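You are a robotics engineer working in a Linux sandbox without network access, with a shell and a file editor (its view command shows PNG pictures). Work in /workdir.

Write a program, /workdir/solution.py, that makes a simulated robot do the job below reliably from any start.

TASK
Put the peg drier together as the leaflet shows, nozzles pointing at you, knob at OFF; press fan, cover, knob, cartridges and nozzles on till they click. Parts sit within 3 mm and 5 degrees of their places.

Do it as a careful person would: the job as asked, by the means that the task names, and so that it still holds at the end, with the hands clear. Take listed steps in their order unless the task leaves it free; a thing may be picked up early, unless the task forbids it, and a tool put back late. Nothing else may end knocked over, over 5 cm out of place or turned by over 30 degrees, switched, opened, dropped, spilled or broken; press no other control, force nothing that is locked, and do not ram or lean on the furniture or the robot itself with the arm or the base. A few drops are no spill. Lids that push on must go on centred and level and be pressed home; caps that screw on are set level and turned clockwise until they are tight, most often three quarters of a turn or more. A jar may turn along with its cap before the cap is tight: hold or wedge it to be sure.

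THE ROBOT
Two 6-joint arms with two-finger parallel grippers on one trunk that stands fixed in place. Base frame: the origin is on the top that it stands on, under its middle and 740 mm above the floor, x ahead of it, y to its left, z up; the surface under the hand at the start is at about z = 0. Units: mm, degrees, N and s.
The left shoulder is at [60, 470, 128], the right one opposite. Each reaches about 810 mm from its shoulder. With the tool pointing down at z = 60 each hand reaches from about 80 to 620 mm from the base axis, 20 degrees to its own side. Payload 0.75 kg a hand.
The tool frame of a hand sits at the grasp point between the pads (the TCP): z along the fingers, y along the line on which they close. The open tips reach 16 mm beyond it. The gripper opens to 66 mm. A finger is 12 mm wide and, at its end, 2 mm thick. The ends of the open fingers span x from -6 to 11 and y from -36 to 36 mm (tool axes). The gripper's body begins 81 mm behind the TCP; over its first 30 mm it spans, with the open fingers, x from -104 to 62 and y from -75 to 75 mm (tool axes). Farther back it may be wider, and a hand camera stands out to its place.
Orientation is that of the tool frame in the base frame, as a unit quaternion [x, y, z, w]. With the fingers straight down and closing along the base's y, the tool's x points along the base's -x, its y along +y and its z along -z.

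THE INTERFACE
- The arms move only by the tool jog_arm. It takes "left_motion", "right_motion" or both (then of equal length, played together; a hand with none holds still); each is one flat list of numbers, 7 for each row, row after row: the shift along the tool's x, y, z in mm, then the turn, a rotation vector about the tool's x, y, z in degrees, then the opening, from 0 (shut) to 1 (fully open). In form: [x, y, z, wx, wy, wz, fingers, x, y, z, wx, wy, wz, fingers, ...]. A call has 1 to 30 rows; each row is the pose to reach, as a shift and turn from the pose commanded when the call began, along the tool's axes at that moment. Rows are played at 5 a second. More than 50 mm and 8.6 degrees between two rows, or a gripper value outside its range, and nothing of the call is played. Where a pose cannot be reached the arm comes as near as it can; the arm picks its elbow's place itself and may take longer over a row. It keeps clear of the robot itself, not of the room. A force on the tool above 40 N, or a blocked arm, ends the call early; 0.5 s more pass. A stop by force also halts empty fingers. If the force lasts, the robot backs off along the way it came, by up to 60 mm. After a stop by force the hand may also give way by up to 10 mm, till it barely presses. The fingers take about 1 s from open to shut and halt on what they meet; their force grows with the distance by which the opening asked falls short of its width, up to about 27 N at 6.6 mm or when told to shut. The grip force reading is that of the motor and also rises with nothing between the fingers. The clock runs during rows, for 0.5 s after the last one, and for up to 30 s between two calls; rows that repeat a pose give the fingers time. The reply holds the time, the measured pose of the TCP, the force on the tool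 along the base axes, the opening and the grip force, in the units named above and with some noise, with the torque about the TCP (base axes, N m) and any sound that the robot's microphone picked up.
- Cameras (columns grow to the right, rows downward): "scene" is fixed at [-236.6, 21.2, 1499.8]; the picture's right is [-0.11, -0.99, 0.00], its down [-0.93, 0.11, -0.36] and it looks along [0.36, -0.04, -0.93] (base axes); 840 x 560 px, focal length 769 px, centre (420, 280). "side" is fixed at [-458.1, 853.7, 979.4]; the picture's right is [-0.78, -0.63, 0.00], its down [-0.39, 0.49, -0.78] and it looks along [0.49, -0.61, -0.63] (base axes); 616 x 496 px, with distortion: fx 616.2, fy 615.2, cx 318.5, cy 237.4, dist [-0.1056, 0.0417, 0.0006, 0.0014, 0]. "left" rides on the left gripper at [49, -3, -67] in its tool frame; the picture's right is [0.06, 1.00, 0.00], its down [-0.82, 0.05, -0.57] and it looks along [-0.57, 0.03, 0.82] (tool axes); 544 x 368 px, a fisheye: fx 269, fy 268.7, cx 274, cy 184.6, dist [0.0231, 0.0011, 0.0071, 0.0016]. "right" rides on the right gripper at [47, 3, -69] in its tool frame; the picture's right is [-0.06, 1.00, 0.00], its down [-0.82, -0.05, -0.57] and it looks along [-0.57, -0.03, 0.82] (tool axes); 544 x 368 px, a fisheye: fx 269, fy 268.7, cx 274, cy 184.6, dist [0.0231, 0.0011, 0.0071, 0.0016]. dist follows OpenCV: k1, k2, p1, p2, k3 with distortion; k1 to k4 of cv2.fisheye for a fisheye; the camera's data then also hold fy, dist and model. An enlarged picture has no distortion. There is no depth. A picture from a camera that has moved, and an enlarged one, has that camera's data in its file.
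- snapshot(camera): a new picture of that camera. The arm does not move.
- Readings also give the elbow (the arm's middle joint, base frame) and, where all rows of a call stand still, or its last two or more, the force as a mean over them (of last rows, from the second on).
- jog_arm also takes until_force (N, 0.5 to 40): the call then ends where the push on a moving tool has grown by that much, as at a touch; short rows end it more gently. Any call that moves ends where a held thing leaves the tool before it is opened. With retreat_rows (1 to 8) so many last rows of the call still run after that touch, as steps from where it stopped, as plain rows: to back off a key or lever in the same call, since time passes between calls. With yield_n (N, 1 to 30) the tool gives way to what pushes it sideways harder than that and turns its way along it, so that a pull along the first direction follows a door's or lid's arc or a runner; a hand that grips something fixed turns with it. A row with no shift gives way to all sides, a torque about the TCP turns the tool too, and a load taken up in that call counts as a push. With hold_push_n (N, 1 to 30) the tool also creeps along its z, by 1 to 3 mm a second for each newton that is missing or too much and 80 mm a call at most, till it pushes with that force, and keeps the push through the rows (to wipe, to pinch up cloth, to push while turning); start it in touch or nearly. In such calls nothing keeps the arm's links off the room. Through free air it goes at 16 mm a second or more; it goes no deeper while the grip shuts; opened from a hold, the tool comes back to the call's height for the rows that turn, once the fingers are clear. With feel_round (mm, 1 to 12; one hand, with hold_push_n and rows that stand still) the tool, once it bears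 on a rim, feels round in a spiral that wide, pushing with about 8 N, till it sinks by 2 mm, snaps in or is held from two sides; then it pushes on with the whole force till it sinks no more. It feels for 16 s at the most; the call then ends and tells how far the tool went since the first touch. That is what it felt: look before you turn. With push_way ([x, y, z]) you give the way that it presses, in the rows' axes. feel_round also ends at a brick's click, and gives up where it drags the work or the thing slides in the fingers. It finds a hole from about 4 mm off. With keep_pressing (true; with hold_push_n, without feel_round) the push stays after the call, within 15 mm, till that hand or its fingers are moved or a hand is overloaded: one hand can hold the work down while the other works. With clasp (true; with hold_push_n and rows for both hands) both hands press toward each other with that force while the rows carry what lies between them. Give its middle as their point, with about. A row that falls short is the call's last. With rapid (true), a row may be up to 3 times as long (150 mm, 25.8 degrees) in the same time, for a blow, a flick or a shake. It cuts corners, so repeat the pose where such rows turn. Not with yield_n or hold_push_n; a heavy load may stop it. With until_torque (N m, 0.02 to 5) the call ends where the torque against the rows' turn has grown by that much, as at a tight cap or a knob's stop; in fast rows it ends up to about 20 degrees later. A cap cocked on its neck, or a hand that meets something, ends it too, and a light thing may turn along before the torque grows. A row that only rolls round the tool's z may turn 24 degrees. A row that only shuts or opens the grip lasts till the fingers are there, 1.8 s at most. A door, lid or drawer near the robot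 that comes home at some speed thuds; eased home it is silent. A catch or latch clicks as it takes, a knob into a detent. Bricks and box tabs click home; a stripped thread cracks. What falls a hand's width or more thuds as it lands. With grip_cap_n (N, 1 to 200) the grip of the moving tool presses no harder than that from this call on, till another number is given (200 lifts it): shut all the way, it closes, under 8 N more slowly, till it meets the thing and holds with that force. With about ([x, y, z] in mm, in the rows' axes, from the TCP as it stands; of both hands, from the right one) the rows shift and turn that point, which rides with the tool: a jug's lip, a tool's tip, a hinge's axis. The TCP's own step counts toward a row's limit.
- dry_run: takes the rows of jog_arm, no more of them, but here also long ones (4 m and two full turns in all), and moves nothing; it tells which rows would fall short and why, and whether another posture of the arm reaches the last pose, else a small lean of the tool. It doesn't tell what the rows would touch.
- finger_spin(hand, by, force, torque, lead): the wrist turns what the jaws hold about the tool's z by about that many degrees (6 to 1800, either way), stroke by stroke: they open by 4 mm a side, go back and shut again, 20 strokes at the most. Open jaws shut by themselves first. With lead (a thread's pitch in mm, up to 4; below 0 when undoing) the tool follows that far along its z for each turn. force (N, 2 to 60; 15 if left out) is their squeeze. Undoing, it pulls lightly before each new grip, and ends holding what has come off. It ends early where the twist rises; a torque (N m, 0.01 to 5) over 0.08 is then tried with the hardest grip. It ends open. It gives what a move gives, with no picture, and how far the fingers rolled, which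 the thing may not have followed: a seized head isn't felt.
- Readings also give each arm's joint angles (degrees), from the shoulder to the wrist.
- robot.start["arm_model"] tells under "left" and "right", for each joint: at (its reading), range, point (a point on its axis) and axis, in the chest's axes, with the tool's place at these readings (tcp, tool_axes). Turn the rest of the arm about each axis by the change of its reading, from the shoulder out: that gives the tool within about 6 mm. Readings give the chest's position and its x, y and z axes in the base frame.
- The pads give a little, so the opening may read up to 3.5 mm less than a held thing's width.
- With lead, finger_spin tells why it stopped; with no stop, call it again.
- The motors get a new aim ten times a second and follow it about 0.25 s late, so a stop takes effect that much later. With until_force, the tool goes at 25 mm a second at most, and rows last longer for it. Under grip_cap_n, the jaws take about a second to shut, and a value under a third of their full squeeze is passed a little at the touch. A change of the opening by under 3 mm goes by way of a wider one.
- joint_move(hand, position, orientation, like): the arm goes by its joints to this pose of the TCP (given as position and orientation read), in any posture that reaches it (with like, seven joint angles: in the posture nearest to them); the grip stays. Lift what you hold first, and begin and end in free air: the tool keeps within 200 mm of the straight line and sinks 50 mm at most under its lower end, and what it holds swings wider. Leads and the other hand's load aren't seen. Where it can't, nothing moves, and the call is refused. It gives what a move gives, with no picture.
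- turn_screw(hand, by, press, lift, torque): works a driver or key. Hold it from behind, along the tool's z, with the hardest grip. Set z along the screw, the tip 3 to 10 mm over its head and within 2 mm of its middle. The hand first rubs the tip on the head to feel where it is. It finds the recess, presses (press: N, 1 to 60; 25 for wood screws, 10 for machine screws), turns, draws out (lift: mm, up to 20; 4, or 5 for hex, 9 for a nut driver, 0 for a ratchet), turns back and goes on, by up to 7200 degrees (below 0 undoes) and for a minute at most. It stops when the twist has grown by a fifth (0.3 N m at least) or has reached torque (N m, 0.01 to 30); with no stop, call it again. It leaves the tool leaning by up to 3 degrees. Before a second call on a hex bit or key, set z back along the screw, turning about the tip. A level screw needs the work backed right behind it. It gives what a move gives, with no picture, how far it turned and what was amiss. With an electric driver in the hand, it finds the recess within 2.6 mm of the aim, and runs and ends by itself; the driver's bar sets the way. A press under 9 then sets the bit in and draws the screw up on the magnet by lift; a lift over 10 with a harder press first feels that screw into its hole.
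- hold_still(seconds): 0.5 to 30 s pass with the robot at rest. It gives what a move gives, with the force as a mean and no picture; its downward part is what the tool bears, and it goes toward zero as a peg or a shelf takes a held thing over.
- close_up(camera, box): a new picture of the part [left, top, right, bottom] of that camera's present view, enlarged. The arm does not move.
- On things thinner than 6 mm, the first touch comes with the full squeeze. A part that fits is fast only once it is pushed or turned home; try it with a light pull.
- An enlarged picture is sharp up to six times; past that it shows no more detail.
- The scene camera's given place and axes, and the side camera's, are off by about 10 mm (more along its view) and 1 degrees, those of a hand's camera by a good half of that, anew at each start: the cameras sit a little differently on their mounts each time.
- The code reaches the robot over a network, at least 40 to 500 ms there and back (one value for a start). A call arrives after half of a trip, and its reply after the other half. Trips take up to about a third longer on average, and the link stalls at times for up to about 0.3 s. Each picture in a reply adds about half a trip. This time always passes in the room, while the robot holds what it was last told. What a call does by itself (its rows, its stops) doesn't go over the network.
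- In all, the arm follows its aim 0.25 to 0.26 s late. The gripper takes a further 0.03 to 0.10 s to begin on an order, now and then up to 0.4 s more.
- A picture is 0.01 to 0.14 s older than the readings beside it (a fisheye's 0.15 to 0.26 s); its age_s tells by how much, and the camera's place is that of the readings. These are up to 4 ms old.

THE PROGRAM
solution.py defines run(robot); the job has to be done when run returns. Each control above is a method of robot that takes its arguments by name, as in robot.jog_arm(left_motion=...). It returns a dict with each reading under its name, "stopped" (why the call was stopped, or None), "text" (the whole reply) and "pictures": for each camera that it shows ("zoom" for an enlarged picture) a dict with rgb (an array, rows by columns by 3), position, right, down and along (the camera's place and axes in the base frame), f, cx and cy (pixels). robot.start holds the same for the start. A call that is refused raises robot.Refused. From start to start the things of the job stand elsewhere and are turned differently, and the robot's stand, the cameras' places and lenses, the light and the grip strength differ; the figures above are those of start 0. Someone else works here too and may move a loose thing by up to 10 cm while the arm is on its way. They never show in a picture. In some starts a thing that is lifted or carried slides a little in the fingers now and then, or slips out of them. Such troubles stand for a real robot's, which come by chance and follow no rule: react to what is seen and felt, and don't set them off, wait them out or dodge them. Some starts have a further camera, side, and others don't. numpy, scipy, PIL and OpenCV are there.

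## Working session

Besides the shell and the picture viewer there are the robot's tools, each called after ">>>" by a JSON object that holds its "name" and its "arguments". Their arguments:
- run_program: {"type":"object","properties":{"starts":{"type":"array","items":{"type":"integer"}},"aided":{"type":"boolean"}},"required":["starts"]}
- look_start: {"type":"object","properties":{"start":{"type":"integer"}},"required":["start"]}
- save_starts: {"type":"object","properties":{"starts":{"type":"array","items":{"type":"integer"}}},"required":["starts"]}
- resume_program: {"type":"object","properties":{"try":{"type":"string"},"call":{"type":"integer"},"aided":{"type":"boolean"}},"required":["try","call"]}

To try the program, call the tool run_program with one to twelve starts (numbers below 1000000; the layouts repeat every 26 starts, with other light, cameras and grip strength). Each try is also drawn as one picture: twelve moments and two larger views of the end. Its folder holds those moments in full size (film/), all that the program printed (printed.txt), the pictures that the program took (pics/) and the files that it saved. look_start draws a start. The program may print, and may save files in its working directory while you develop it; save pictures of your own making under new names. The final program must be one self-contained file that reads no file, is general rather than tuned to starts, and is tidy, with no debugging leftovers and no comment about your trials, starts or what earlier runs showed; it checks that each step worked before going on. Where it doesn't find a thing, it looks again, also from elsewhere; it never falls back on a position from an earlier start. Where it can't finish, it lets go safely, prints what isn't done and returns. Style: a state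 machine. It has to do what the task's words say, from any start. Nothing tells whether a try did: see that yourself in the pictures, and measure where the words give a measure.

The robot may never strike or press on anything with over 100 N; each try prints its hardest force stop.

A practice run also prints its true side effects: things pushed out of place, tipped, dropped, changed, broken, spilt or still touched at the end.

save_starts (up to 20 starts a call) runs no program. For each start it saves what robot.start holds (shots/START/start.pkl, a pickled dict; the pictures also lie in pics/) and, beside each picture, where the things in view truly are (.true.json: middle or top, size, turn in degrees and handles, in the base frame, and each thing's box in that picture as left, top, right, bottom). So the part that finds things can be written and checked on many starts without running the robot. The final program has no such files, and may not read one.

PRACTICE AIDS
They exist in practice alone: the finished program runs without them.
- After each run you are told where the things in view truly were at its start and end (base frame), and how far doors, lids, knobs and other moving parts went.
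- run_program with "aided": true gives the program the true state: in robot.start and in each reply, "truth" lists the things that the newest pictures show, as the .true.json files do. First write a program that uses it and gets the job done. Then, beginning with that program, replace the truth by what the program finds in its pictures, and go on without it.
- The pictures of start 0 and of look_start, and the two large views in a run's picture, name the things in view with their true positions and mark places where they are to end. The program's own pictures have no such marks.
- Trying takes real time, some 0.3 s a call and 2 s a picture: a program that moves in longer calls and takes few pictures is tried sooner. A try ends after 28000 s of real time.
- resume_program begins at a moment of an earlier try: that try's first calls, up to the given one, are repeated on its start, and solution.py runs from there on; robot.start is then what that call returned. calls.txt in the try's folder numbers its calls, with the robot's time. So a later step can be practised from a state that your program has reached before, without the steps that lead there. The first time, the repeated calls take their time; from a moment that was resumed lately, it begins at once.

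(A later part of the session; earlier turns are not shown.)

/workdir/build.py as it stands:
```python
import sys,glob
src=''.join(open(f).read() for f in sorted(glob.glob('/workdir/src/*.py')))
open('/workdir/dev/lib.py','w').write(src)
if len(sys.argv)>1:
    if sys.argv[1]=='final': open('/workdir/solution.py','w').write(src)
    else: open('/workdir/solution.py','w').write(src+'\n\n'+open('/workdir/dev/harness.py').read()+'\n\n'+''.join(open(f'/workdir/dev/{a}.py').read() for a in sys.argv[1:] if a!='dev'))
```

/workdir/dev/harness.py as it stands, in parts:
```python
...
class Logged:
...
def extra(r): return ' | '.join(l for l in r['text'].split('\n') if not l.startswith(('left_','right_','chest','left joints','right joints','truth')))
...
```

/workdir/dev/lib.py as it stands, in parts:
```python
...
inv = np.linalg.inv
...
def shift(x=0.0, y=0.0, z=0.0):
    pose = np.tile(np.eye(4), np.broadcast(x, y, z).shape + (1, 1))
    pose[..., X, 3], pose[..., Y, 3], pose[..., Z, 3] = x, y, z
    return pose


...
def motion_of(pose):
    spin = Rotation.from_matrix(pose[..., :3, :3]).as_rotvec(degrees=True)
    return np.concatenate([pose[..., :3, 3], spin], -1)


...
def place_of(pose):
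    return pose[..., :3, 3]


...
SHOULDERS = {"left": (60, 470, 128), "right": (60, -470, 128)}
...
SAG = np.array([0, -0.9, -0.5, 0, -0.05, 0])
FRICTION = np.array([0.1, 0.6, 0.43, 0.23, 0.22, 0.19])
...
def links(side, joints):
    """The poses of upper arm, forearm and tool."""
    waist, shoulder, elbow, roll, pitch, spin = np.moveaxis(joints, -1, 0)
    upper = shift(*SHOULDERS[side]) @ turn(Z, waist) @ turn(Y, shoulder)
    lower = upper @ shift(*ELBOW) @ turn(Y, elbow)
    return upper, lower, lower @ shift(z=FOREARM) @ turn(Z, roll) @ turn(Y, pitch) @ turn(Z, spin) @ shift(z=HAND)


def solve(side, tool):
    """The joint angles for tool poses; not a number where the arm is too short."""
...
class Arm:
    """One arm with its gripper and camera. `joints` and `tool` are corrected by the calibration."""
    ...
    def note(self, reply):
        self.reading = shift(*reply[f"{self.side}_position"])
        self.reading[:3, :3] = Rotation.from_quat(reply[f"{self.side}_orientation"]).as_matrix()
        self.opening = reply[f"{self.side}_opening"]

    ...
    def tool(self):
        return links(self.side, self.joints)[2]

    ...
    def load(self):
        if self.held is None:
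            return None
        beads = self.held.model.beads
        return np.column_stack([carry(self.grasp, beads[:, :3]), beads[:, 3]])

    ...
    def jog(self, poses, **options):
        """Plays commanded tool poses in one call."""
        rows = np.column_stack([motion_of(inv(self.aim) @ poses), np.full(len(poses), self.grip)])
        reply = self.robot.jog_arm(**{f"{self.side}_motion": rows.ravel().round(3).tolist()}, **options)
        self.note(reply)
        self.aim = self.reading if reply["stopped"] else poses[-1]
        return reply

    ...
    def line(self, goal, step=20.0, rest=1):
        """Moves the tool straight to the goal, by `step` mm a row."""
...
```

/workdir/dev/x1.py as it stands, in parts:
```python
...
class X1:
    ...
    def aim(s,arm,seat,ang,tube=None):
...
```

```bash
cd /workdir && cat dev/dbg.py dev/sh.py dev/fake.py dev/t2.py dev/t4.py dev/t5.py; ls runs runs/009_start21 runs/009_start21/fits | head -120; cat runs/009_start21/printed.txt
```

```text
from lib import *
import pickle
np.set_printoptions(linewidth=200,suppress=True,precision=2)
def draw(view,items,k=1,crop=False,text=''):
    im=(view.rgb*150).clip(0,255).astype('u1')[...,::-1].copy(); allp=[]
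    if k!=1: im=cv2.resize(im,None,fx=k,fy=k,interpolation=cv2.INTER_CUBIC)
    for model,pose in items:
        m=match_edges(view,model,pose,1.0)
        for r in m:
            p=(view.pixels(r[:3])+.5)*k-.5; good=abs(r[6])<np.hypot(.5,r[8]) and r[7]>.3; allp.append(p)
            cv2.circle(im,(int(p[0]*16),int(p[1]*16)),16,(0,255,0) if good else (0,0,255),-1,cv2.LINE_AA,4)
    if crop and allp:
        a=np.array(allp); c=(a.min(0)+a.max(0))/2; h=(a.max(0)-a.min(0)).max()*.6+5
        im=cv2.warpAffine(im,np.array([[1,0,h-c[0]],[0,1,h-c[1]]])*crop/(2*h),(crop,crop),flags=cv2.INTER_LINEAR)
    if text: cv2.putText(im,text,(4,16),0,.5,(0,255,255),1,cv2.LINE_AA)
    return im
def sheet(ims,cols,name='/workdir/v/a.png'):
    h=max(i.shape[0] for i in ims); w=max(i.shape[1] for i in ims)
    ims=[np.pad(i,((0,h-i.shape[0]),(0,w-i.shape[1]),(0,0))) for i in ims]; ims+=[ims[0]*0]*(-len(ims)%cols)
    cv2.imwrite(name,np.vstack([np.hstack(ims[j:j+cols]) for j in range(0,len(ims),cols)]))
import sys,glob,cv2,numpy as np
run=sys.argv[1]; ims=[]; S=int(sys.argv[2])
for k in sys.argv[3:]:
    for f in sorted(glob.glob(f'/workdir/runs/{run}/fits/{int(k):03d}_*.jpg' if k.isdigit() else f'/workdir/runs/{run}/fits/*{k}*.jpg')):
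        i=cv2.imread(f); ims.append(cv2.resize(i,(S*i.shape[1]//i.shape[0],S),interpolation=cv2.INTER_AREA))
w=max(i.shape[1] for i in ims); ims=[np.pad(i,((0,0),(0,w-i.shape[1]),(0,0))) for i in ims]; c=min(len(ims),max(1,1640//w)); ims+=[ims[0]*0]*(-len(ims)%c)
cv2.imwrite('/workdir/v/a.png',np.vstack([np.hstack(ims[j:j+c]) for j in range(0,len(ims),c)])); print(len(ims))
"""a crude stand-in robot to shake out errors before a real try (kinematics only, blank pictures)"""
import sys,pickle,json,os,numpy as np
sys.path.insert(0,'/workdir'); import solution as S
from scipy.spatial.transform import Rotation
class R:
    class Refused(Exception): pass
    def __init__(s,n):
        s.start=pickle.load(open(f'/workdir/shots/{n}/start.pkl','rb')); s.start['truth']=json.load(open(f'/workdir/shots/{n}/pics/000_scene.true.json'))['things']
        s.a={h:S.Arm(s,h) for h in S.SHOULDERS}; s.p={h:s.a[h].reading for h in s.a}; s.o={h:66 for h in s.a}; s.t=0
    def rep(s):
        r=dict(stopped=None,text='',time_s=s.t)
        for h in s.p: r.update({h+'_position':list(s.p[h][:3,3]),h+'_orientation':list(Rotation.from_matrix(s.p[h][:3,:3]).as_quat()),h+'_opening':s.o[h],h+'_ft_force':[0,0,0]})
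        return r
    def jog_arm(s,**k):
        for h in s.p:
            if h+'_motion' in k:
                m=np.array(k[h+'_motion']).reshape(-1,7); P=S.pose_of(np.vstack([np.zeros(6),m[:,:6]])); d=S.motion_of(S.inv(P[:-1])@P[1:])
                assert len(m)<=30 and S.norm(d[:,:3]).max()<50 and S.norm(d[:,3:]).max()<8.6,d
                s.p[h]=s.p[h]@P[-1]; s.o[h]=max(20,m[-1,6]*66); s.t+=.5+.2*len(m)
        return s.rep()
    def close_up(s,camera,box):
        C=s.p[camera]@s.a[camera].bracket
        return dict(text='',pictures=dict(zoom=dict(rgb=np.full((544,544,3),100,'u1'),f=400,cx=272,cy=272,position=C[:3,3],right=C[:3,0],down=C[:3,1],along=C[:3,2])))
if __name__=='__main__':
    os.makedirs('/tmp/fake',exist_ok=True); os.chdir('/tmp/fake')
    S.fit=lambda v,m,p,*a,**k:(p,1.0); S.search=lambda v,m,ps,r:[ps[len(ps)//2]]; S.shot=lambda *a:None
    r=R(int(sys.argv[1])); S.run(r); print('sim time',r.t)
from t1 import *
from scipy.optimize import minimize
import sys
out=pickle.load(open('t1.pkl','rb'))
def setup(m):
    a,b,c,d,h,x,y=IDX[m]; P,P2,G=out[m.name]; S=[]
    S.append([view(a),P,[10,10,5,.3,.3,20]])
    for i in (b,c,d):
        v=view(i); Tt=tool(i,h)[1]; op=L[b-1][2][h+'_opening']; Q=Tt@G
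        if i!=b:
            Q0=search(v,m,[Q],30)[0]; Q0,s=fit([v],m,Q0,[20,20,20,4,4,4],4); Tt=Q0@inv(G); Q=Q0
        v.screens=fingers(Tt,op-1); S.append([v,Q,[10,10,10,4,4,4]])
    return S
def cost(m,S,upd=False):
    c=0
    for e in S:
        P,s=fit([e[0]],m,e[1],e[2],1.5); M=match_edges(e[0],m,P,1.5); r=M[:,6]; w=M[:,7]
        c+=(w*r**2/(r**2+.3**2)).sum()/w.sum()
        if upd: e[1]=P
    return c
def tube(a,b,c,d,e,f,g,h,i): return Model("tube","any",[lathe((a-1,0),(a,1.5),(a,b)),lathe((21,b),(21,max(c,b+1))),lathe((d,c),(d,e)),lathe((f,e),(f,163-g),(f-h,163))],bright=[circle(0,0,163.2,i,-1)])
def noz(cup,start,knee,ahead,mouth,taper,bore,top): return nozzle_model(cup,mouth,start,knee,ahead,top,taper,bore)
def filt(a,b): return Model("filter","any",[lathe((25.5,0),(25.5,b))],bright=[circle(0,0,b,a),circle(0,0,b,25.5,-1)])
def knob(a,b,c,d,e,f,g): return Model("knob","orange",[lathe((a,0),(a,13),(b,13.2),(b,c-d),(b-d,c))],orange=[rectangle(0,e,20,f,g,-1,spacing=.8)])
def cover(a,b,c,d,e,f): return Model("cover","teal",[lathe((a,0),(a,b-1),(a-c,b))],bright=[circle(0,0,25,d+e*k+f*way,-way) for k in range(4) for way in (-1,1)])
def cart(a,b,c): return Model("cartridge","green",[rounded_block(a,b,40,abs(c)+.01)])
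def fan(a,b,c): return Model("fan","red",[lathe((21,0),(21,a)),lathe((b,a),(b,c-1),(b-.7,c))])
def tray(a,b,c): return Model("tray","teal",[block((-29,29),(-85,85),(0,a))],teal=[circle(0,y,b,c,-1) for y in (-50,50)])
J={TUBE:(tube,[13,27,30,15,145,13,1.5,1,9]),NOZZLE:(noz,[16.9,30,51,29.1,12.3,1,9,75.6]),FILTER:(filt,[10.8,26]),KNOB:(knob,[15.8,15.5,19.7,1,8.6,1.5,6.3]),COVER:(cover,[29.5,24.7,1,7,5,1.2]),CARTRIDGE:(cart,[9,15,.6]),FAN:(fan,[2,7,32]),TRAY:(tray,[16,2,17.5])}
ims=[]
for m,(f,x0) in list(J.items())[int(sys.argv[1])::2]:
    S=setup(m); x=np.array(x0,float); c0=cost(f(*x),S,True)
    for st in (1.5,.8,.4,.4,.2,.2,.1):
        c=cost(f(*x),S,True); c=cost(f(*x),S)
        for k in range(len(x)):
            for sg in (1,-1):
                for rep in range(3):
                    y=x.copy(); y[k]+=sg*st*(1 if x0[k]>16.95 else .3); cy=cost(f(*y),S)
                    if cy<c-1e-3: x,c=y,cy
                    else: break
    print(m.name,x,round(c0,2),round(c,2),place_of(S[0][1]))
    if m in (TUBE,NOZZLE): print(np.ptp(f(*x).corners,axis=0)); sheet([draw(e[0],[(f(*x),e[1])],crop=450) for e in S],4,f'/workdir/v/{m.name}.png')
from dbg import *
import json
def load(n):
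    st=pickle.load(open(f'/workdir/shots/{n}/start.pkl','rb')); p=st['pictures']['scene']; v=View(p,camera_pose(p),white_of(p))
    th=json.load(open(f'/workdir/shots/{n}/pics/000_scene.true.json'))['things']
    th=[t for t in th if 'box' in t]
    # correct the camera with the true boxes of small fully visible things
    P=np.array([t['centre'] for t in th if max(t['size'])<90 or 'tray' in t['name']]); U=np.array([[(t['box'][0]+t['box'][2])/2-.5,(t['box'][1]+t['box'][3])/2-.5] for t in th if max(t['size'])<90 or 'tray' in t['name']])
    C=v.pose.copy()
    def f(x): v.pose=C@pose_of(x); return np.r_[(v.pixels(P)-U).ravel()/.6,x/[1,1,3,1,1,1]]
    r=least_squares(f,np.zeros(6),loss='soft_l1'); r=least_squares(f,r.x,loss='cauchy'); f(r.x)
    v.screens=Arm(type('R',(),{'start':st}),'left').solids()+Arm(type('R',(),{'start':st}),'right').solids()
    return st,v,th,r.x
if __name__=='__main__':
    st,v,th,x=load(0); print(x)
    for n,p in dict(BL=(299,189),BR=(495,181),tBR=(664,83),tFR=(750,431),tBL=(132,128),tFL=(123,496)).items(): print(n,v.point_at(np.array(p),0))
    for z in (200,220,240,260,280): print(z,v.point_at(np.array((281,56)),z),v.point_at(np.array((501,45)),z))
    ims=[]
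    for n in (0,2,4,8,9,12,14,21):
        st,v,th,x=load(n); g=np.mgrid[800:-120:-2.,620:-760:-2.]; P=np.dstack([g[0],g[1],0*g[0]]); im=(sample(v.rgb,v.pixels(P))*150).clip(0,255).astype('u1')[...,::-1].copy()
        im[(800-720)//2,::6]=(0,0,255); im[::6,(620+620)//2]=(0,0,255); im[(800-520)//2,::6]=(0,255,0); im[::6,310]=(0,255,0); cv2.putText(im,str(n),(5,20),0,.7,(0,255,255),2); ims.append(im)
    sheet(ims,2)
from dbg import *
import k0
cal=pickle.load(open('cal.pkl','rb'))
def lk(side,q,L):
    w,s,e,r,p,n=q.T
    u=shift(*SHOULDERS[side])@turn(Z,w)@shift(L[0],L[1],0)@turn(X,L[8])@turn(Y,s); l=u@shift(ELBOW[0],0,ELBOW[2]+L[2])@turn(X,L[9])@turn(Z,L[10])@turn(Y,e)
    return l@shift(L[3],L[4],FOREARM+L[5])@turn(X,L[11])@turn(Z,r)@shift(L[6],0,0)@turn(X,L[12])@turn(Y,p)@shift(L[7],0,0)@turn(X,L[13])@turn(Z,n)@shift(z=HAND)
for st in cal:
  for h in SHOULDERS:
    allr=[r for r in cal[st] if r['h']==h]; CAM=np.mean([inv(k['read'])@k['camread'] for k in allr],0); CAM[:3,:3]=Rotation.from_matrix(CAM[:3,:3]).as_matrix()
    Q=solve(h,np.array([r['camread'] for r in allr])@inv(CAM)); W=np.sign(np.diff(Q,axis=0,prepend=Q[:1]))*(np.abs(np.diff(Q,axis=0,prepend=Q[:1]))>.7)
    ok=np.array([r['inl']>.55 for r in allr]); Q,W=Q[ok],W[ok]; M=np.array([r['M'] for r in allr])[ok]; B=allr[0]['B']
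    def tau(q):
        a=np.radians(q); e=np.sin(a[:,1]+a[:,2]); P=links(h,q)[2]; u,l,_=links(h,q); ax=[u[:,:3,1],l[:,:3,1],l[:,:3,2],(l@turn(Z,q[:,3]))[:,:3,1]]; g=np.array([0,0,-1.]); t=[(a_*np.cross(P[:,:3,2],g)).sum(1) for a_ in ax]
        s=np.sin(a[:,1]+.15); return np.stack([0*e,s+.55*e+.15*t[0],e+.3*t[1],t[2],t[3],0*e],1)
    TA=tau(Q); out=[]
    for name,on in dict(plain='',mount='m',links='ml',back='mb',grav='mg',scale='ms',all='mlbgs').items():
        pr=np.r_[[2]*6,5,5,7,.6,.6,.6,20,20,(5 if 'm' in on else 1),[.5 if 'm' in on else 1e-3]*2,3,np.r_[[1.5]*8,[.4]*6]*('l' in on)+1e-4,[.3*('b' in on)+1e-5]*6,[1.*('g' in on)+1e-5]*6,[.01*('s' in on)+1e-7]*6]
        def res(x): 
            return motion_of(inv(B@pose_of(x[12:18]))@lk(h,Q+x[:6]+x[32:38]*W+x[38:44]*TA+x[44:50]*(Q-Q.mean(0)),x[18:32])@CAM@pose_of(x[6:12])@M)
        x=least_squares(lambda x:np.r_[(res(x)/[.4,.4,.4,.12,.12,.12]).ravel(),x/pr],np.zeros(50),loss='soft_l1',x_scale=pr).x; e=res(x)
        out.append(f'{name} {np.sqrt((e[:,:2]**2).mean()):.2f}/{e[:,2].std():.2f}/{np.sqrt((e[:,3:]**2).mean()):.2f}')
        if name=='mount': xm=x
        if name=='back': xb=x
    print(st,h,len(Q),' '.join(out)); print('      mount',xm[12:18],'back',xb[32:38],'grav',x[39:43])
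runs:
003_start2
004_start4
005_start2
006_start12
006_start15
006_start2
006_start8
007_start2
008_start2
009_start14
009_start21

runs/009_start21:
calls.txt
film
film.png
fits
pics
printed.txt
solution.py
state133.pkl
state156.pkl
state186.pkl
state214.pkl
state246.pkl
state277.pkl
state67.pkl
state99.pkl
texts.txt

runs/009_start21/fits:
001_cal.jpg
001_cal.pkl
002_cal.jpg
002_cal.pkl
003_cal.jpg
003_cal.pkl
004_cal.jpg
004_cal.pkl
005_cal.jpg
005_cal.pkl
006_cal.jpg
006_cal.pkl
007_cal.jpg
007_cal.pkl
008_cal.jpg
008_cal.pkl
009_cal.jpg
009_cal.pkl
010_cal.jpg
010_cal.pkl
011_cal.jpg
011_cal.pkl
012_cal.jpg
012_cal.pkl
013_cal.jpg
013_cal.pkl
014_cal.jpg
014_cal.pkl
015_pre.jpg
015_pre.pkl
016_held.jpg
016_held.pkl
017_base.jpg
017_base.pkl
018_held.jpg
018_held.pkl
019_base.jpg
019_base.pkl
020_after.jpg
020_after.pkl
021_pre.jpg
021_pre.pkl
022_held.jpg
022_held.pkl
023_base.jpg
023_base.pkl
024_held.jpg
024_held.pkl
025_base.jpg
025_base.pkl
026_after.jpg
026_after.pkl
027_pre.jpg
027_pre.pkl
028_held.jpg
028_held.pkl
029_base.jpg
029_base.pkl
030_held.jpg
030_held.pkl
031_base.jpg
031_base.pkl
032_after.jpg
032_after.pkl
033_pre.jpg
033_pre.pkl
034_held.jpg
034_held.pkl
035_base.jpg
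035_base.pkl
036_held.jpg
036_held.pkl
037_base.jpg
037_base.pkl
038_after.jpg
038_after.pkl
039_pre.jpg
039_pre.pkl
040_held.jpg
040_held.pkl
041_base.jpg
041_base.pkl
042_held.jpg
042_held.pkl
043_base.jpg
043_base.pkl
044_after.jpg
044_after.pkl
left [ -85.16  -30.64  130.3    11.92   28.66 -126.71] 0.97 [ 0.    0.    0.01  0.    0.01 -0.  ]
left [ -71.9    38.15   34.17   -7.69  104.36 -114.08] 0.98 [ 0.02 -0.06 -0.01 -0.05  0.12  0.  ]
left [-51.42 -14.16 125.96 -61.18  35.9  -96.21] 0.97 [-0.13 -0.11  0.12 -0.03  0.06 -0.01]
left [-34.46  34.95  70.45 -59.95 104.14 -40.11] 0.95 [-1.19 -0.19 -0.13  0.04 -0.08 -0.08]
left [-87.48 -14.91 126.3   51.01  29.48 137.91] 0.95 [ 0.66  0.15  0.27  0.02 -0.08 -0.01]
left [-55.75   4.08  91.49 -16.75  61.17 142.39] 0.98 [ 0.18 -0.2  -0.84  0.17  0.06  0.03]
left [-56.22  37.63  36.29 -16.24 102.1  150.14] 1.0 [-0.05  0.7   0.18  0.04  0.16 -0.34]
right [  54.24   31.74   46.55   14.13  101.22 -150.37] 1.0 [ 0.   -0.   -0.01 -0.    0.01  0.  ]
right [  53.87    1.59   94.87   17.11   61.75 -144.79] 1.0 [-0.02 -0.01 -0.05  0.05  0.08 -0.05]
right [ 95.65 -13.36 126.12 -62.47  45.61 -95.69] 0.92 [-0.19 -0.01 -0.02 -0.01 -0.01 -0.02]
right [ 26.95 -12.28 122.56  61.96  76.48  24.67] 0.94 [-0.12  0.06 -0.78 -0.39  0.21 -0.06]
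right [ 97.23  -6.98 100.15 -27.03  82.15  25.65] 0.95 [-0.09 -0.13  0.59 -0.38 -0.06  0.02]
right [ 24.98  24.65  80.63  63.13 101.42  64.32] 0.95 [ 0.03  0.17 -0.02 -0.03  0.34 -0.05]
right [ 59.21  36.52  36.18  20.87 105.05 139.3 ] 0.97 [-0.27  0.21  0.07 -0.24  0.04  0.08]
rms [0.34 0.49 0.66 0.17 0.13 0.14] 
 [ 0.1   0.04  0.22 -3.54 -3.38 -0.05 -1.23 -2.17 -2.49 -0.14 -0.13 -0.08] 
 [-0.89  0.34  0.24 -1.51  2.29  1.5  -0.12  2.85 -7.47 -0.22 -0.2   0.  ] [225.56 -12.12  62.  ] -92.28919015413723 -1.3520968670284985
== fan left 1.1 (np.int64(3), np.int64(0)) 0.0 [296. 350.   0.] call 36
  seen [ 9.8 -7.7 -1.1] 0.91
  settle pick [0.2 0.5 0.1]
  width 12.5 [-1.   0.6 31.7]
  held [ 0.3 -0.7  1.2 -0.2 -0.6 -0.3] 1.0 [-1.2 -0.1 30.5]
  base [-0.2 -0.  -0.4 -0.1  0.4  0. ] 0.96
  held [-0.  -0.   0.3  0.  -0.5  0.6] 0.99 [-1.2 -0.2 30.3]
  base [ 0.5  0.3 -0.5 -0.   0.3  0. ] 0.96
  settle entry [ 1.5  0.1 -3.3] [-0.6 -0.1 -2.9] [-0.1  0.5 -1.8] [ 0.4  0.7 -2.6] [-1.5  0.1 -1.9]
  call 54
   cmd 20 part [ 0.3 -0.8 19.9 -0.1 -0.2 -0.4] F [  8.5 -17.9   1.2] open 12.5 | time_s: 112.0
   cmd 15 part [ 0.2  0.7 17.1  0.3 -0.3  0. ] F [ 1.2 -3.6  4.1] open 12.5 | time_s: 113.2
   cmd 10 part [ 0.2  0.3 13.1  0.1 -0.3  0.2] F [-1.8  3.   4.4] open 12.5 | time_s: 114.6
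   cmd 5 part [ 0.4 -0.7  8.1 -0.1 -0.3  0.2] F [ 0.1 -3.6  3. ] open 12.5 | time_s: 116.2
   cmd 0 part [ 0.5 -0.6  2.7  0.1 -0.4 -0.2] F [-3.2  4.5  4.6] open 12.5 | time_s: 117.8 | heard: snap
   cmd -5 part [ 0.3 -1.1  2.   0.3 -0.4 -0. ] F [-5.4  9.   8.3] open 12.5 | time_s: 119.4
   cmd -10 part [ 0.3 -1.   2.   0.4 -0.6 -0. ] F [-4.7  7.4 15.4] open 12.5 | time_s: 121.2
   cmd -15 part [ 0.4 -1.   2.   0.5 -0.6 -0. ] F [-3.4  4.3 23.8] open 12.5 | time_s: 123.3
   cmd -20 part [ 0.6 -0.9  2.   0.8 -1.   0. ] F [-6.2 11.8 24.6] open 12.5 | time_s: 125.9
   relaxed part [ 0.6 -0.9  1.8  0.9 -0.9  0.2] F [ 3.3 -6.2  5.9] open 12.5 | time_s: 126.9
  after [ 0.4  0.4  1.  -0.6  1.7 -0.4] 0.87 world z 40.2
  truth [([268.0, -7.0, 58.0], -93.0, 0)]
== filter left 2.9 (np.int64(3), np.int64(0)) 0.0 [263. 487.   0.] call 67
  seen [11.4 -6.7 -1. ] 0.99
  settle pick [ 0.2 -0.5  0.4]
  width 49.8 [-0.4 -0.4 27.5]
  held [ 2.7  0.2 -0.   0.  -1.3 -2. ] 0.91 [-3.1 -0.2 27.5]
  base [ 0.1 -0.2  0.5 -0.1  0.4 -0.1] 0.97
  held [ 0.  -0.  -0.  -0.1 -0.1 -0.9] 0.9 [-3.2 -0.2 27.6]
  base [ 0.2  0.1 -0.3 -0.1  0.4  0. ] 0.96
  settle entry [ 1.   1.4 -3.5] [ 0.9 -2.1  1.2] [ 1.3  0.8 -3.2] [-0.6  0.6 -1.3] [-0.4 -0.3 -4.4]
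  call 87
   cmd 15 part [-0.5  0.1 13.9 -0.2  0.1 -0.1] F [  7.4 -18.8   1.7] open 49.8 | time_s: 159.2
   cmd 10 part [-0.4  0.6 11.6 -0.  -0.  -0.1] F [  7.1 -15.7   2.1] open 49.8 | time_s: 160.4
   cmd 5 part [-0.9  1.6  6.   0.5 -0.  -0. ] F [ 1.9 -4.2  3.4] open 49.8 | time_s: 161.7
   cmd 0 part [ 0.4 -1.7  2.3  0.1 -0.3  0. ] F [ 1.1 -2.8  3.6] open 49.8 | time_s: 163.1
   cmd -5 part [ 0.4 -0.5 -1.9  0.1 -0.4 -0.1] F [ 0.6 -3.7  6.9] open 49.8 | time_s: 164.5
   cmd -10 part [ 0.3 -0.4 -2.1  0.1 -0.4 -0.1] F [ 1.  -4.3 15.1] open 49.8 | time_s: 166.0
   cmd -15 part [ 0.4 -0.3 -2.2  0.2 -0.7 -0.1] F [-0.1 -1.3 18.8] open 49.8 | time_s: 168.0
   cmd -20 part [ 0.5 -0.2 -2.2  0.4 -1.  -0.1] F [-2.7  3.6 23.5] open 49.8 | time_s: 170.4
   relaxed part [ 0.4 -0.3 -2.3  0.4 -1.  -0.2] F [-0.3 -0.7  4.8] open 49.8 | time_s: 171.3
  after [ 1.1  1.3 -3.5  0.3 -3.1  1.3] 0.84 world z 50.9
  truth [([269.0, -7.0, 68.0], -89.0, 1)]
== cover left 2.2 (np.int64(4), np.int64(2)) 240.0 [434.   38.    0.8] call 99
  seen [ 6.5 -5.9 -1. ] 0.23
  settle pick [ 2.2  0.7 13.3] [ 5.2 -3.1 13.3] [ 5.1 -2.9 13.3]
  width 0.0 [-18.7  -6.4  35.4]
  held [-0.2 -2.7 -1.3 -4.5  6.1 -0.5] 0.06 [-17.6  -8.6  37. ]
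  base [-0.   0.8 -0.8  0.   0.1 -0.2] 1.0
  held [ 1.6 -1.  -0.9  0.8 -1.7 -0.9] 0.05 [-18.5 -10.2  37.8]
  base [ 0.1 -0.7  0.1  0.1  0.2  0.2] 0.95
  settle entry [-1.8  0.3 -6.1] [-0.4 -0.4  0.7] [-1.2 -0.1 -2.9] [-1.7 -0.5 -0.7] [-0.6 -0.3  0.5]
  call 121
   cmd 17 part [-0.7 -0.1 17.4  0.4  0.2  0.3] F [-0.7 -0.6  2.3] open 0.0 | time_s: 210.7
   cmd 12 part [-1.4 -2.5 12.9 -0.4  0.3 -0.3] F [-2.6  8.7 -0.5] open 0.0 | time_s: 212.1
   cmd 7 part [-0.7 -0.4 10.1  0.1  0.2 -0.3] F [ 1.1 -2.6  4.7] open 0.0 | time_s: 213.5
   cmd 2 part [-0.5 -0.1  4.4  0.1  0.2 -0.2] F [ 1.2 -3.7  4.4] open 0.0 | time_s: 215.0
   cmd -3 part [-0.1 -0.4 -0.1  0.1  0.  -0.1] F [ 0.6 -3.4  4.3] open 0.0 | time_s: 216.6
   cmd -8 part [ 0.1 -0.5 -5.8  0.1  0.  -0.1] F [-3.8  8.3  3.2] open 0.0 | time_s: 218.2
   cmd -13 part [-1.3  0.3 -5.7  0.4  0.4 -0.1] F [ 1.5 -4.2 10.6] open 0.0 | time_s: 219.5
   cmd -18 part [-3.3  0.8 -7.5  0.5  1.  -0.1] F [ 2.1 -4.6 10.5] open 0.0 | time_s: 221.3
   relaxed part [-3.4  0.8 -7.6  0.5  1.  -0.1] F [-3.4  6.5  1.4] open 0.0 | time_s: 222.2
  after [ 1.2 -1.2  3.1  0.4  0.4 -0. ] 0.12 world z 63.7
  truth []
no plan cartridge
no plan cartridge
no plan knob
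== tray left 6.2 (np.int64(3), np.int64(18)) 0 [435. 287.   0.] call 133
  seen [ 8.4 -9.9 -1.7] 1.0
  settle pick [1.4 0.8 1.5] [ 0.  -0.1  0.3]
  width 56.7 [-0.3  1.  19.8]
  held [-1.1 -0.1  0.3  0.1  0.5  0. ] 0.94 [-0.4 -0.1 19.4]
  base [ 1.1 -0.9 -1.6 -0.2  0.1  0. ] 0.94
  held [-0.   0.   0.2 -0.1 -0.2  0. ] 0.89 [-0.4 -0.2 19.2]
  base [-0.2 -0.4  0.4 -0.1  0.   0.1] 0.85
  settle entry [ 0.2 -0.1  2. ]
  call 148
   cmd 5 part [ 0.   0.1  9.4  0.1 -0.4  0.1] F [-1.5  2.7 16. ] open 56.7 | time_s: 247.9
   cmd 0 part [ 2.6  1.3  9.5  0.5 -1.1  0. ] F [-0.4 -0.9 27.2] open 56.7 | time_s: 249.5
   cmd -5 part [ 3.4  2.   9.4  0.8 -1.4  0. ] F [-2.7  5.5 28.2] open 56.7 | time_s: 251.5
the left arm was stopped: stopped in row 9 (left hand): the force on the tool passed its limit at 43 N (the readings are from after the stop); the commanded pose is now the measured one
   relaxed part [ 4.6  2.4  9.2  1.  -2.   0.2] F [ 1.5 -2.3  5.8] open 57.0 | time_s: 254.9 | stops so far: 1, the hardest at 43 N
  after [ 4.5  2.   6.  -0.1  9.   0.3] 0.94 world z 65.4
  truth [([226.0, 107.0, 75.0], -91.0, 10)]
no plan tray
== tube right 0.2 (np.int64(4), np.int64(19)) 225.0 [ 250.  -319.     0.8] call 156
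  seen [-5.1 -5.9 -2.2] 0.82
  settle pick [-0.5  0.3  0.2]
  width 28.3 [ 25.7  -0.2 126.6]
  held [ 0.2 -1.7  0.5 -0.2 -0.1  1.3] 0.96 [ 23.9  -0.5 126.5]
  base [-0.9  1.7  0.6  0.   0.3 -0.4] 1.0
  held [-0.1 -0.1  0.  -0.1  0.   1.2] 0.98 [ 23.8  -0.6 126.5]
  base [-1.6  0.1 -2.7  0.   0.2  0.3] 1.0
  settle entry [-0.8  0.6 -0.7] [-0.1 -0.2 -1.2]
  call 172
   cmd 25 part [ 0.3  0.5 24.7  0.   0.1 -0.1] F [ 0.  -0.5  5.2] open 28.3 | time_s: 284.7 | stops so far: 1, the hardest at 43 N
   cmd 20 part [ 0.1  0.5 20.1  0.2  0.  -0.2] F [0.4 1.6 4.1] open 28.3 | time_s: 285.8 | stops so far: 1, the hardest at 43 N
   cmd 15 part [ 0.   0.4 14.6  0.2  0.  -0.2] F [0.3 0.8 3.9] open 28.3 | time_s: 287.2 | stops so far: 1, the hardest at 43 N
   cmd 10 part [ 0.1  0.5 10.2  0.2  0.  -0.2] F [-0.4 -0.4  4.7] open 28.3 | time_s: 288.4 | stops so far: 1, the hardest at 43 N
   cmd 5 part [ 0.1  0.7  5.2  0.2  0.  -0.2] F [-0.7  0.6  4.6] open 28.3 | time_s: 289.7 | stops so far: 1, the hardest at 43 N
   cmd 0 part [ 0.8 -1.2  3.8 -0.1 -0.2 -0.1] F [ 1.   3.3 13.8] open 28.3 | time_s: 291.1 | stops so far: 1, the hardest at 43 N
   cmd -5 part [ 2.3 -4.9  4.3 -1.2 -0.7 -0.2] F [ 0.4  1.2 17.9] open 28.3 | time_s: 292.7 | stops so far: 1, the hardest at 43 N
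   cmd -10 part [ 3.1 -7.4  3.9 -1.9 -0.9 -0.2] F [-2.4 -2.9 19.1] open 28.3 | time_s: 294.6 | stops so far: 1, the hardest at 43 N
   cmd -15 part [  3.4 -10.2   3.8  -2.7  -1.   -0.2] F [-0.4 -0.9 28.7] open 28.3 | time_s: 297.0 | stops so far: 1, the hardest at 43 N
   cmd -20 part [  3.5 -12.7   3.5  -3.4  -1.   -0.1] F [-4.7 -6.5 30.6] open 28.2 | time_s: 299.8 | stops so far: 1, the hardest at 43 N
   relaxed part [  3.5 -12.8   3.9  -3.6  -1.1  -0.1] F [ 0.4  2.  12.2] open 28.2 | time_s: 300.7 | stops so far: 1, the hardest at 43 N
  after [-0.8  1.6  4.6 -0.1 -0.2  1.4] 0.96 world z 41.9
  truth [([271.0, -127.0, 124.0], 132.0, 0)]
== tube right 0.2 (np.int64(4), np.int64(21)) 210.0 [ 590.  -406.     0.8] call 186
  seen [-2.2 -9.6  0.3] 0.33
  settle pick [-1.   1.7 -0.9] [-0.9  0.7 -2.1] [ 0.8 -0.7  0.1]
  width 28.7 [ 25.6   2.4 128.4]
  held [ 2.2 -2.6 -4.8 -1.8 -2.2 -0.2] 0.56 [ 23.2   2.1 133.8]
  base [ 0.7 -0.7  2.7  0.1 -0.1 -0. ] 0.89
  held [-3.  -1.6  1.9 -0.8 -0.1  0.9] 0.76 [ 23.9  -1.1 131.9]
  base [ 0.  -0.2  0.2  0.   0.   0.1] 1.0
  settle entry [0.7 1.5 2.4] [-0.6 -0.3 -0.1] [-0.4 -0.2 -0. ]
  call 203
   cmd 25 part [ 3.5 -2.9 29.6 -0.7 -0.6  0.1] F [ 1.3  5.8 14.3] open 28.7 | time_s: 328.9 | stops so far: 1, the hardest at 43 N
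   cmd 20 part [ 5.6 -4.7 29.5 -1.3 -1.4  0.2] F [ 1.2  5.7 22.4] open 28.7 | time_s: 330.4 | stops so far: 1, the hardest at 43 N
   cmd 15 part [ 7.6 -7.3 29.1 -1.9 -1.9  0.1] F [ 1.7  4.8 27.2] open 28.7 | time_s: 332.4 | stops so far: 1, the hardest at 43 N
   cmd 10 part [ 10.8 -11.1  28.8  -2.5  -2.8  -0.1] F [ 1.3  6.7 31.2] open 28.7 | time_s: 334.9 | stops so far: 1, the hardest at 43 N
   cmd 5 part [ 13.1 -14.4  28.4  -3.2  -3.4  -0.2] F [ 3.3  6.9 36.3] open 28.7 | time_s: 337.6 | stops so far: 1, the hardest at 43 N
   cmd 0 part [ 15.  -17.3  28.1  -3.9  -3.9  -0.2] F [ 2.8  5.1 37.9] open 28.3 | time_s: 341.0 | stops so far: 1, the hardest at 43 N
the right arm was stopped: stopped in row 15 (right hand): the force on the tool passed its limit at 40 N (the readings are from after the stop); the commanded pose is now the measured one
   relaxed part [ 20.2 -21.   27.8  -4.3  -5.2  -0.3] F [ 2.4  5.5 10.9] open 28.2 | time_s: 345.3 | stops so far: 2, the hardest at 43 N
  after [ 2.7  1.3 -5.5 -0.9  0.6  0.5] 0.26 world z 34.6
  truth []
== nozzle right 0.8 (np.int64(4), np.int64(6)) 0 [ 477.6 -151.6    0.4] call 214
  seen [ -1.6 -13.4   0.8] 0.9
  settle pick [-2.4 -0.1 -3.4] [-1.5  0.9 -3.2] [-0.1 -0.4 -2.5]
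  width 32.2 [ 5.4  1.3 33.9]
  held [ 1.9  2.6 -2.9  0.8  1.9 -5.2] 0.94 [ 3.5 -0.5 37.3]
  base [ 1.2 -0.7 -0.  -0.   0.   0. ] 1.0
  tube [ 0.   0.1  1.2 -0.1 -0.   0. ] 0.99
  held [-0.2  0.  -0.1 -0.   1.  -2.4] 0.97 [ 3.4 -0.3 37.3]
  base [ 0.1  0.1  0.  -0.   0.   0. ] 1.0
  tube [-0.   0.3  1.8  0.   0.   0. ] 0.96
  settle entry [-0.3 -0.8 -1.5] [0.8 0.2 0.7] [-0.3  1.2 -1. ] [ 0.4 -0.7  2.3] [-0.6  0.6 -0.8]
  call 234
   cmd 16 part [-0.2 -1.1 16.3 -0.2 -0.   0.1] F [ 4.1 10.7  4.2] open 32.2 | time_s: 373.4 | stops so far: 2, the hardest at 43 N
   cmd 11 part [ 0.1  1.4 12.6  0.4  0.1 -0.5] F [ 5.3 11.3  6.1] open 32.2 | time_s: 374.8 | stops so far: 2, the hardest at 43 N
   cmd 6 part [-0.3  0.4  8.9  0.4  0.4 -0.1] F [ 3.3 10.3  7.1] open 32.2 | time_s: 376.2 | stops so far: 2, the hardest at 43 N
   cmd 1 part [-1.4  0.9  5.2  0.5  0.6  0. ] F [ 1.4  1.7 11.1] open 32.2 | time_s: 377.7 | stops so far: 2, the hardest at 43 N
   cmd -4 part [-2.5  1.5  1.6  0.7  0.9  0.1] F [ 1.5  3.4 12.3] open 32.2 | time_s: 379.3 | heard: snap | stops so far: 2, the hardest at 43 N
   cmd -9 part [-2.7  1.1  1.1  1.   1.3  0.3] F [ 0.6  4.  18.5] open 32.2 | time_s: 381.1 | stops so far: 2, the hardest at 43 N
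   cmd -14 part [-2.6  2.   0.9  1.4  1.9  0.2] F [-0.6  0.3 22.1] open 32.2 | time_s: 383.2 | stops so far: 2, the hardest at 43 N
   cmd -19 part [-3.7  3.5  0.7  1.9  2.4  0.1] F [-1.2 -0.6 28.4] open 32.2 | time_s: 385.6 | stops so far: 2, the hardest at 43 N
   relaxed part [-3.6  3.7  1.1  2.1  2.4  0.1] F [-1.8 -2.1  5.3] open 32.2 | time_s: 386.6 | stops so far: 2, the hardest at 43 N
  after [ 0.2 -0.6  5.8  1.2  0.1  4.4] 0.9 world z 190.9
  truth [([261.0, -128.0, 230.0], -85.0, 0)]
== nozzle right 0.6 (np.int64(5), np.int64(16)) 0 [ 309.4 -317.     0.4] call 246
  seen [-5.9 -8.6  0.1] 0.87
  settle pick [-0.5  0.8 -0.7]
  width 32.2 [-0.7 -0.2 33.9]
  held [-0.1 -0.6 -1.1 -0.9 -1.5 -1.2] 0.86 [-1.3 -0.  35. ]
  base [-1.2  0.3  0.1 -0.  -0.  -0. ] 0.89
  tube [-1.  -0.3  0.1  0.6 -2.   0. ] 0.36
  held [ 0.  -0.   0.1 -0.8  0.4  0.3] 0.85 [-1.3 -0.  34.9]
  base [ 0.   0.2  0.1  0.   0.  -0. ] 0.87
  tube [-1.  -0.4  0.2  0.8 -1.9 -0. ] 0.36
  settle entry [ 1.4 -0.6  0.4] [-1.   0.4 -0.5] [ 0.4 -0.6  0.2] [-0.2  0.9  0.4] [ 0.5  0.3 -0.8]
  call 265
   cmd 16 part [ 0.4 -0.7 16.8 -0.2  0.2  0.1] F [1.4 8.6 3.5] open 32.2 | time_s: 416.7 | stops so far: 2, the hardest at 43 N
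   cmd 11 part [ 0.4  1.1 10.1  0.2  0.2 -0. ] F [0.4 1.2 4.9] open 32.2 | time_s: 418.1 | stops so far: 2, the hardest at 43 N
   cmd 6 part [-0.3 -0.2  5.5 -0.   0.4 -0.2] F [ 0.  -0.6  4.2] open 32.2 | time_s: 419.2 | stops so far: 2, the hardest at 43 N
   cmd 1 part [-0.5  1.1  0.4  0.3  0.3  0.1] F [-0.1  0.4  4.7] open 32.1 | time_s: 420.4 | stops so far: 2, the hardest at 43 N
   cmd -4 part [-0.5 -0.5 -4.7 -0.   0.3  0.1] F [-0.1  0.3  3.2] open 32.1 | time_s: 421.6 | stops so far: 2, the hardest at 43 N
   cmd -9 part [ -0.6   1.  -10.9   0.3  -0.    0.2] F [-1.  -1.8  1.2] open 32.1 | time_s: 422.7 | stops so far: 2, the hardest at 43 N
   cmd -14 part [ -0.3  -1.1 -14.   -0.1  -0.1   0.1] F [ 3.4 10.5  3.7] open 32.1 | time_s: 423.9 | stops so far: 2, the hardest at 43 N
   cmd -19 part [  0.1  -0.5 -18.   -0.1  -0.1  -0.2] F [1.7 9.4 2.9] open 32.1 | time_s: 425.3 | stops so far: 2, the hardest at 43 N
   relaxed part [  0.1  -0.5 -18.1  -0.2   0.1  -0.2] F [2.3 7.3 0.7] open 32.1 | time_s: 426.2 | stops so far: 2, the hardest at 43 N
  after [-9.3  0.8 -4.9 -0.4  6.1 15.5] 0.27 world z 180.4
  truth []
```

View /workdir/start0/pics/000_scene.png

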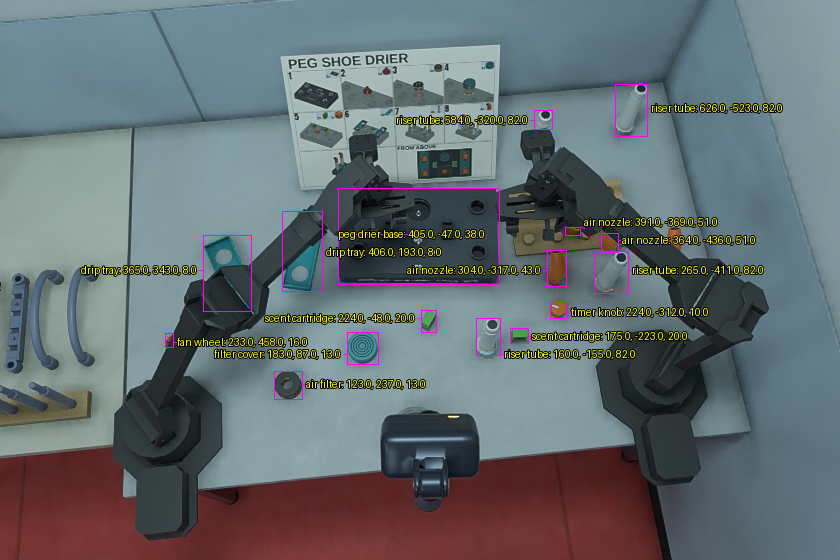

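```bash
cd /workdir && cat > dev/x2.py <<'EOF'
def run(robot):
    r=Logged(robot); st=robot.start
    base=_pk.load(open('/workdir/shots/21/start.pkl','rb'))
    for k in ('pictures',): r.start=dict(st); r.start['pictures']=base['pictures']
    side=min(SHOULDERS,key=lambda h: st[h+'_opening'] if st[h+'_gripper_force']>15 else 99); arm=Arm(r,side); arm.grip=0.0
    cal=_pk.load(open('/workdir/runs/009_start21/state67.pkl','rb'))['cal'][side]; arm.offsets,arm.mount,arm.bracket=cal[:3]
    T0=arm.tool; print(side,arm.opening,place_of(T0))
    def rel(): return np.r_[place_of(arm.tool)-place_of(T0),motion_of(arm.tool@inv(T0))[3:]]
    up=links(side,solve(side,shift(z=8)@T0)-arm.offsets+SAG)[2]
    t=st['time_s']; rep=r.joint_move(hand=side,position=place_of(up).tolist(),orientation=Rotation.from_matrix(up[:3,:3]).as_quat().tolist()); arm.note(rep); arm.aim=up; print('jm',rel(),rep['time_s']-t)
    def dither(goal,amps):
        q=solve(side,goal); cmds=[q-arm.offsets+arm.bias+a*FRICTION*(-1)**k for k,a in enumerate(amps)]
        arm.jog(links(side,np.array(cmds))[2]); return q-arm.joints
    np.set_printoptions(precision=2)
    for off in ((0,0),(2,0),(0,2),(-2,-2),(0,0),(0,0)):
        g=shift(*off,8)@T0; e=dither(g,[2,1.75,1.5,1.3,1.1,.9,.7,.5,.25,0]); print('dither',place_of(arm.tool)-place_of(g),e); arm.bias=arm.bias+.7*e
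    np.set_printoptions(precision=1)
    for off in ((2,2),(-3,0),(0,-3),(0,0)):
        arm.line(shift(*off,8)@T0,6); arm.line(shift(*off,1)@T0,3); print('from',off,rel()); t=r.last['time_s']
        way=(arm.aim[:3,:3].T@[0,0,-1.]).round(3).tolist()
        rep=arm.jog(np.array([arm.aim]*5),hold_push_n=14,feel_round=4,push_way=way); print('  ->',rel(),round(rep['time_s']-t,1),'s',rep['stopped'],'||',extra(rep),rep[side+'_ft_force'])
        a=arm.aim; rep=arm.jog(np.array([arm.aim]*2)); print('  still',rel(),rep[side+'_ft_force'])
        if 'snap' in open('texts.txt').read(): break
        cur=arm.tool; arm.aim=arm.reading; arm.line(shift(z=T0[2,3]+10-cur[2,3])@cur,6); print('  lifted',rel())
        up=links(side,solve(side,shift(z=10)@T0)-arm.offsets+SAG)[2]
        rep=r.joint_move(hand=side,position=place_of(up).tolist(),orientation=Rotation.from_matrix(up[:3,:3]).as_quat().tolist()); arm.note(rep); arm.aim=up
EOF
python build.py x2; cat runs/009_start21/texts.txt | sed -n 100,120p
```

```text
time_s: 107.0
#51 jog_arm {'left_motion': (2, [1.178, -2.355, -12.53, 0.089, -0.947, -0.608, 0.0])}
time_s: 108.0
#52 jog_arm {'left_motion': (2, [0.884, 1.746, -1.445, -0.581, 0.137, 0.554, 0.0])}
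time_s: 109.0
#53 jog_arm {'left_motion': (2, [1.114, -0.881, 3.616, 0.066, 0.188, -0.367, 0.0])}
time_s: 109.9
#54 jog_arm {'left_motion': (2, [-2.23, -0.673, -5.801, 0.229, -0.726, -0.051, 0.0])}
time_s: 110.9
#55 jog_arm {'left_motion': (3, [1.822, 1.364, 8.673, 0.194, 0.23, 0.271, 0.0])}
time_s: 112.0
#56 jog_arm {'left_motion': (3, [0.276, 1.129, 15.725, 0.057, 1.373, -0.456, 0.0])}
time_s: 113.2
#57 jog_arm {'left_motion': (4, [-1.18, -1.551, 4.969, 0.415, -0.202, 0.01, 0.0])}
time_s: 114.6
#58 jog_arm {'left_motion': (5, [-0.464, -0.076, 4.978, 0.002, -0.002, 0.036, 0.0])}
time_s: 116.2
#59 jog_arm {'left_motion': (5, [0.229, 1.36, 4.972, -0.409, 0.198, 0.461, 0.0])}
time_s: 117.8 | heard: snap
#60 jog_arm {'left_motion': (5, [-0.486, -0.112, 4.976, 0.003, -0.003, -0.339, 0.0])}
time_s: 119.4
```

>>> {"name": "resume_program", "arguments": {"try": "009_start21", "call": 54}}

```text
start 21: the program ran to its end; ended at 139 s after 11 calls; force stops 0; side effects: pd fan is still touched; picture: runs/010_start21/film.png
truly, at the start (base frame, mm): peg drier base middle [223.0, -6.0, 38.0], turned -91.0 degrees; air filter middle [263.0, 487.0, 13.0], turned 103.0 degrees; drip tray middle [435.0, 287.0, 8.0], turned 28.0 degrees; drip tray middle [162.0, 294.0, 8.0], turned 67.0 degrees; riser tube middle [461.0, -45.0, 82.0], turned -107.0 degrees; riser tube middle [590.0, -406.0, 82.0], turned 83.0 degrees; riser tube middle [250.0, -319.0, 82.0], turned -170.0 degrees; riser tube middle [213.0, -477.0, 82.0], turned 145.0 degrees; fan wheel middle [296.0, 350.0, 16.0], turned -100.0 degrees; filter cover middle [434.0, 38.0, 13.0], turned 65.0 degrees; timer knob middle [303.0, -231.0, 10.0], turned -77.0 degrees; scent cartridge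 middle [542.0, -347.0, 20.0], turned -25.0 degrees; scent cartridge middle [300.0, -450.0, 20.0], turned -65.0 degrees; air nozzle middle [473.0, -160.0, 43.0], turned -29.0 degrees; air nozzle middle [319.0, -317.0, 43.0], turned 90.0 degrees; air nozzle middle [370.0, -396.0, 51.0], turned -82.0 degrees
truly, at the end (base frame, mm): peg drier base middle [223.0, -6.0, 38.0], turned -91.0 degrees; air filter middle [263.0, 487.0, 13.0], turned 103.0 degrees; drip tray middle [435.0, 287.0, 8.0], turned 28.0 degrees; drip tray middle [162.0, 294.0, 8.0], turned 67.0 degrees; riser tube middle [461.0, -45.0, 82.0], turned -107.0 degrees; riser tube middle [590.0, -406.0, 82.0], turned 83.0 degrees; riser tube middle [250.0, -319.0, 82.0], turned -170.0 degrees; riser tube middle [213.0, -477.0, 82.0], turned 145.0 degrees; fan wheel middle [268.0, -7.0, 58.0], turned -92.0 degrees; filter cover middle [434.0, 38.0, 13.0], turned 65.0 degrees; timer knob middle [303.0, -231.0, 10.0], turned -77.0 degrees; scent cartridge middle [542.0, -347.0, 20.0], turned -25.0 degrees; scent cartridge middle [300.0, -450.0, 20.0], turned -65.0 degrees; air nozzle middle [473.0, -160.0, 43.0], turned -29.0 degrees; air nozzle middle [319.0, -317.0, 43.0], turned 90.0 degrees; air nozzle middle [370.0, -396.0, 51.0], turned -82.0 degrees
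left 12.2 [269.6 -13.8  92.8]
jm [-0.4  0.4  4.8  0.2  0.1  0.1] 0.7999999999999972
dither [ 0.43  0.26 -2.43] [-0.08 -0.23 -0.05  0.08  0.07  0.  ]
dither [-0.34 -0.56 -0.4 ] [ 0.06 -0.1   0.11  0.    0.    0.13]
dither [ 0.12  1.18 -4.95] [-0.02 -0.45 -0.17 -0.13 -0.04  0.03]
dither [0.57 0.07 1.75] [-0.08  0.22 -0.05  0.04  0.07 -0.02]
dither [-1.01 -0.53 -0.1 ] [ 0.12 -0.02  0.02 -0.    0.   -0.21]
dither [-1.2  -0.23 -0.58] [ 0.07 -0.01 -0.09  0.15  0.03  0.06]
from (2, 2) [ 2.4  2.   2.2 -0.   0.1  0.5]
  -> [ -0.1   0.7 -21.7  -3.2  -0.9   0.4] 8.0 s stopped in row 5 (left hand): it sank and bears again, or is held from two sides; the commanded pose is now the measured one || time_s: 137.8 | the left tool went since the first touch: [-2.4, -0.3, -11.8] | heard: snap | stopped in row 5 (left hand): it sank and bears again, or is held from two sides; the commanded pose is now the measured one [3.0, -5.1, 1.8]
  still [ -0.1   0.7 -21.7  -3.2  -0.9   0.4] [2.3, -5.0, 2.2]
```

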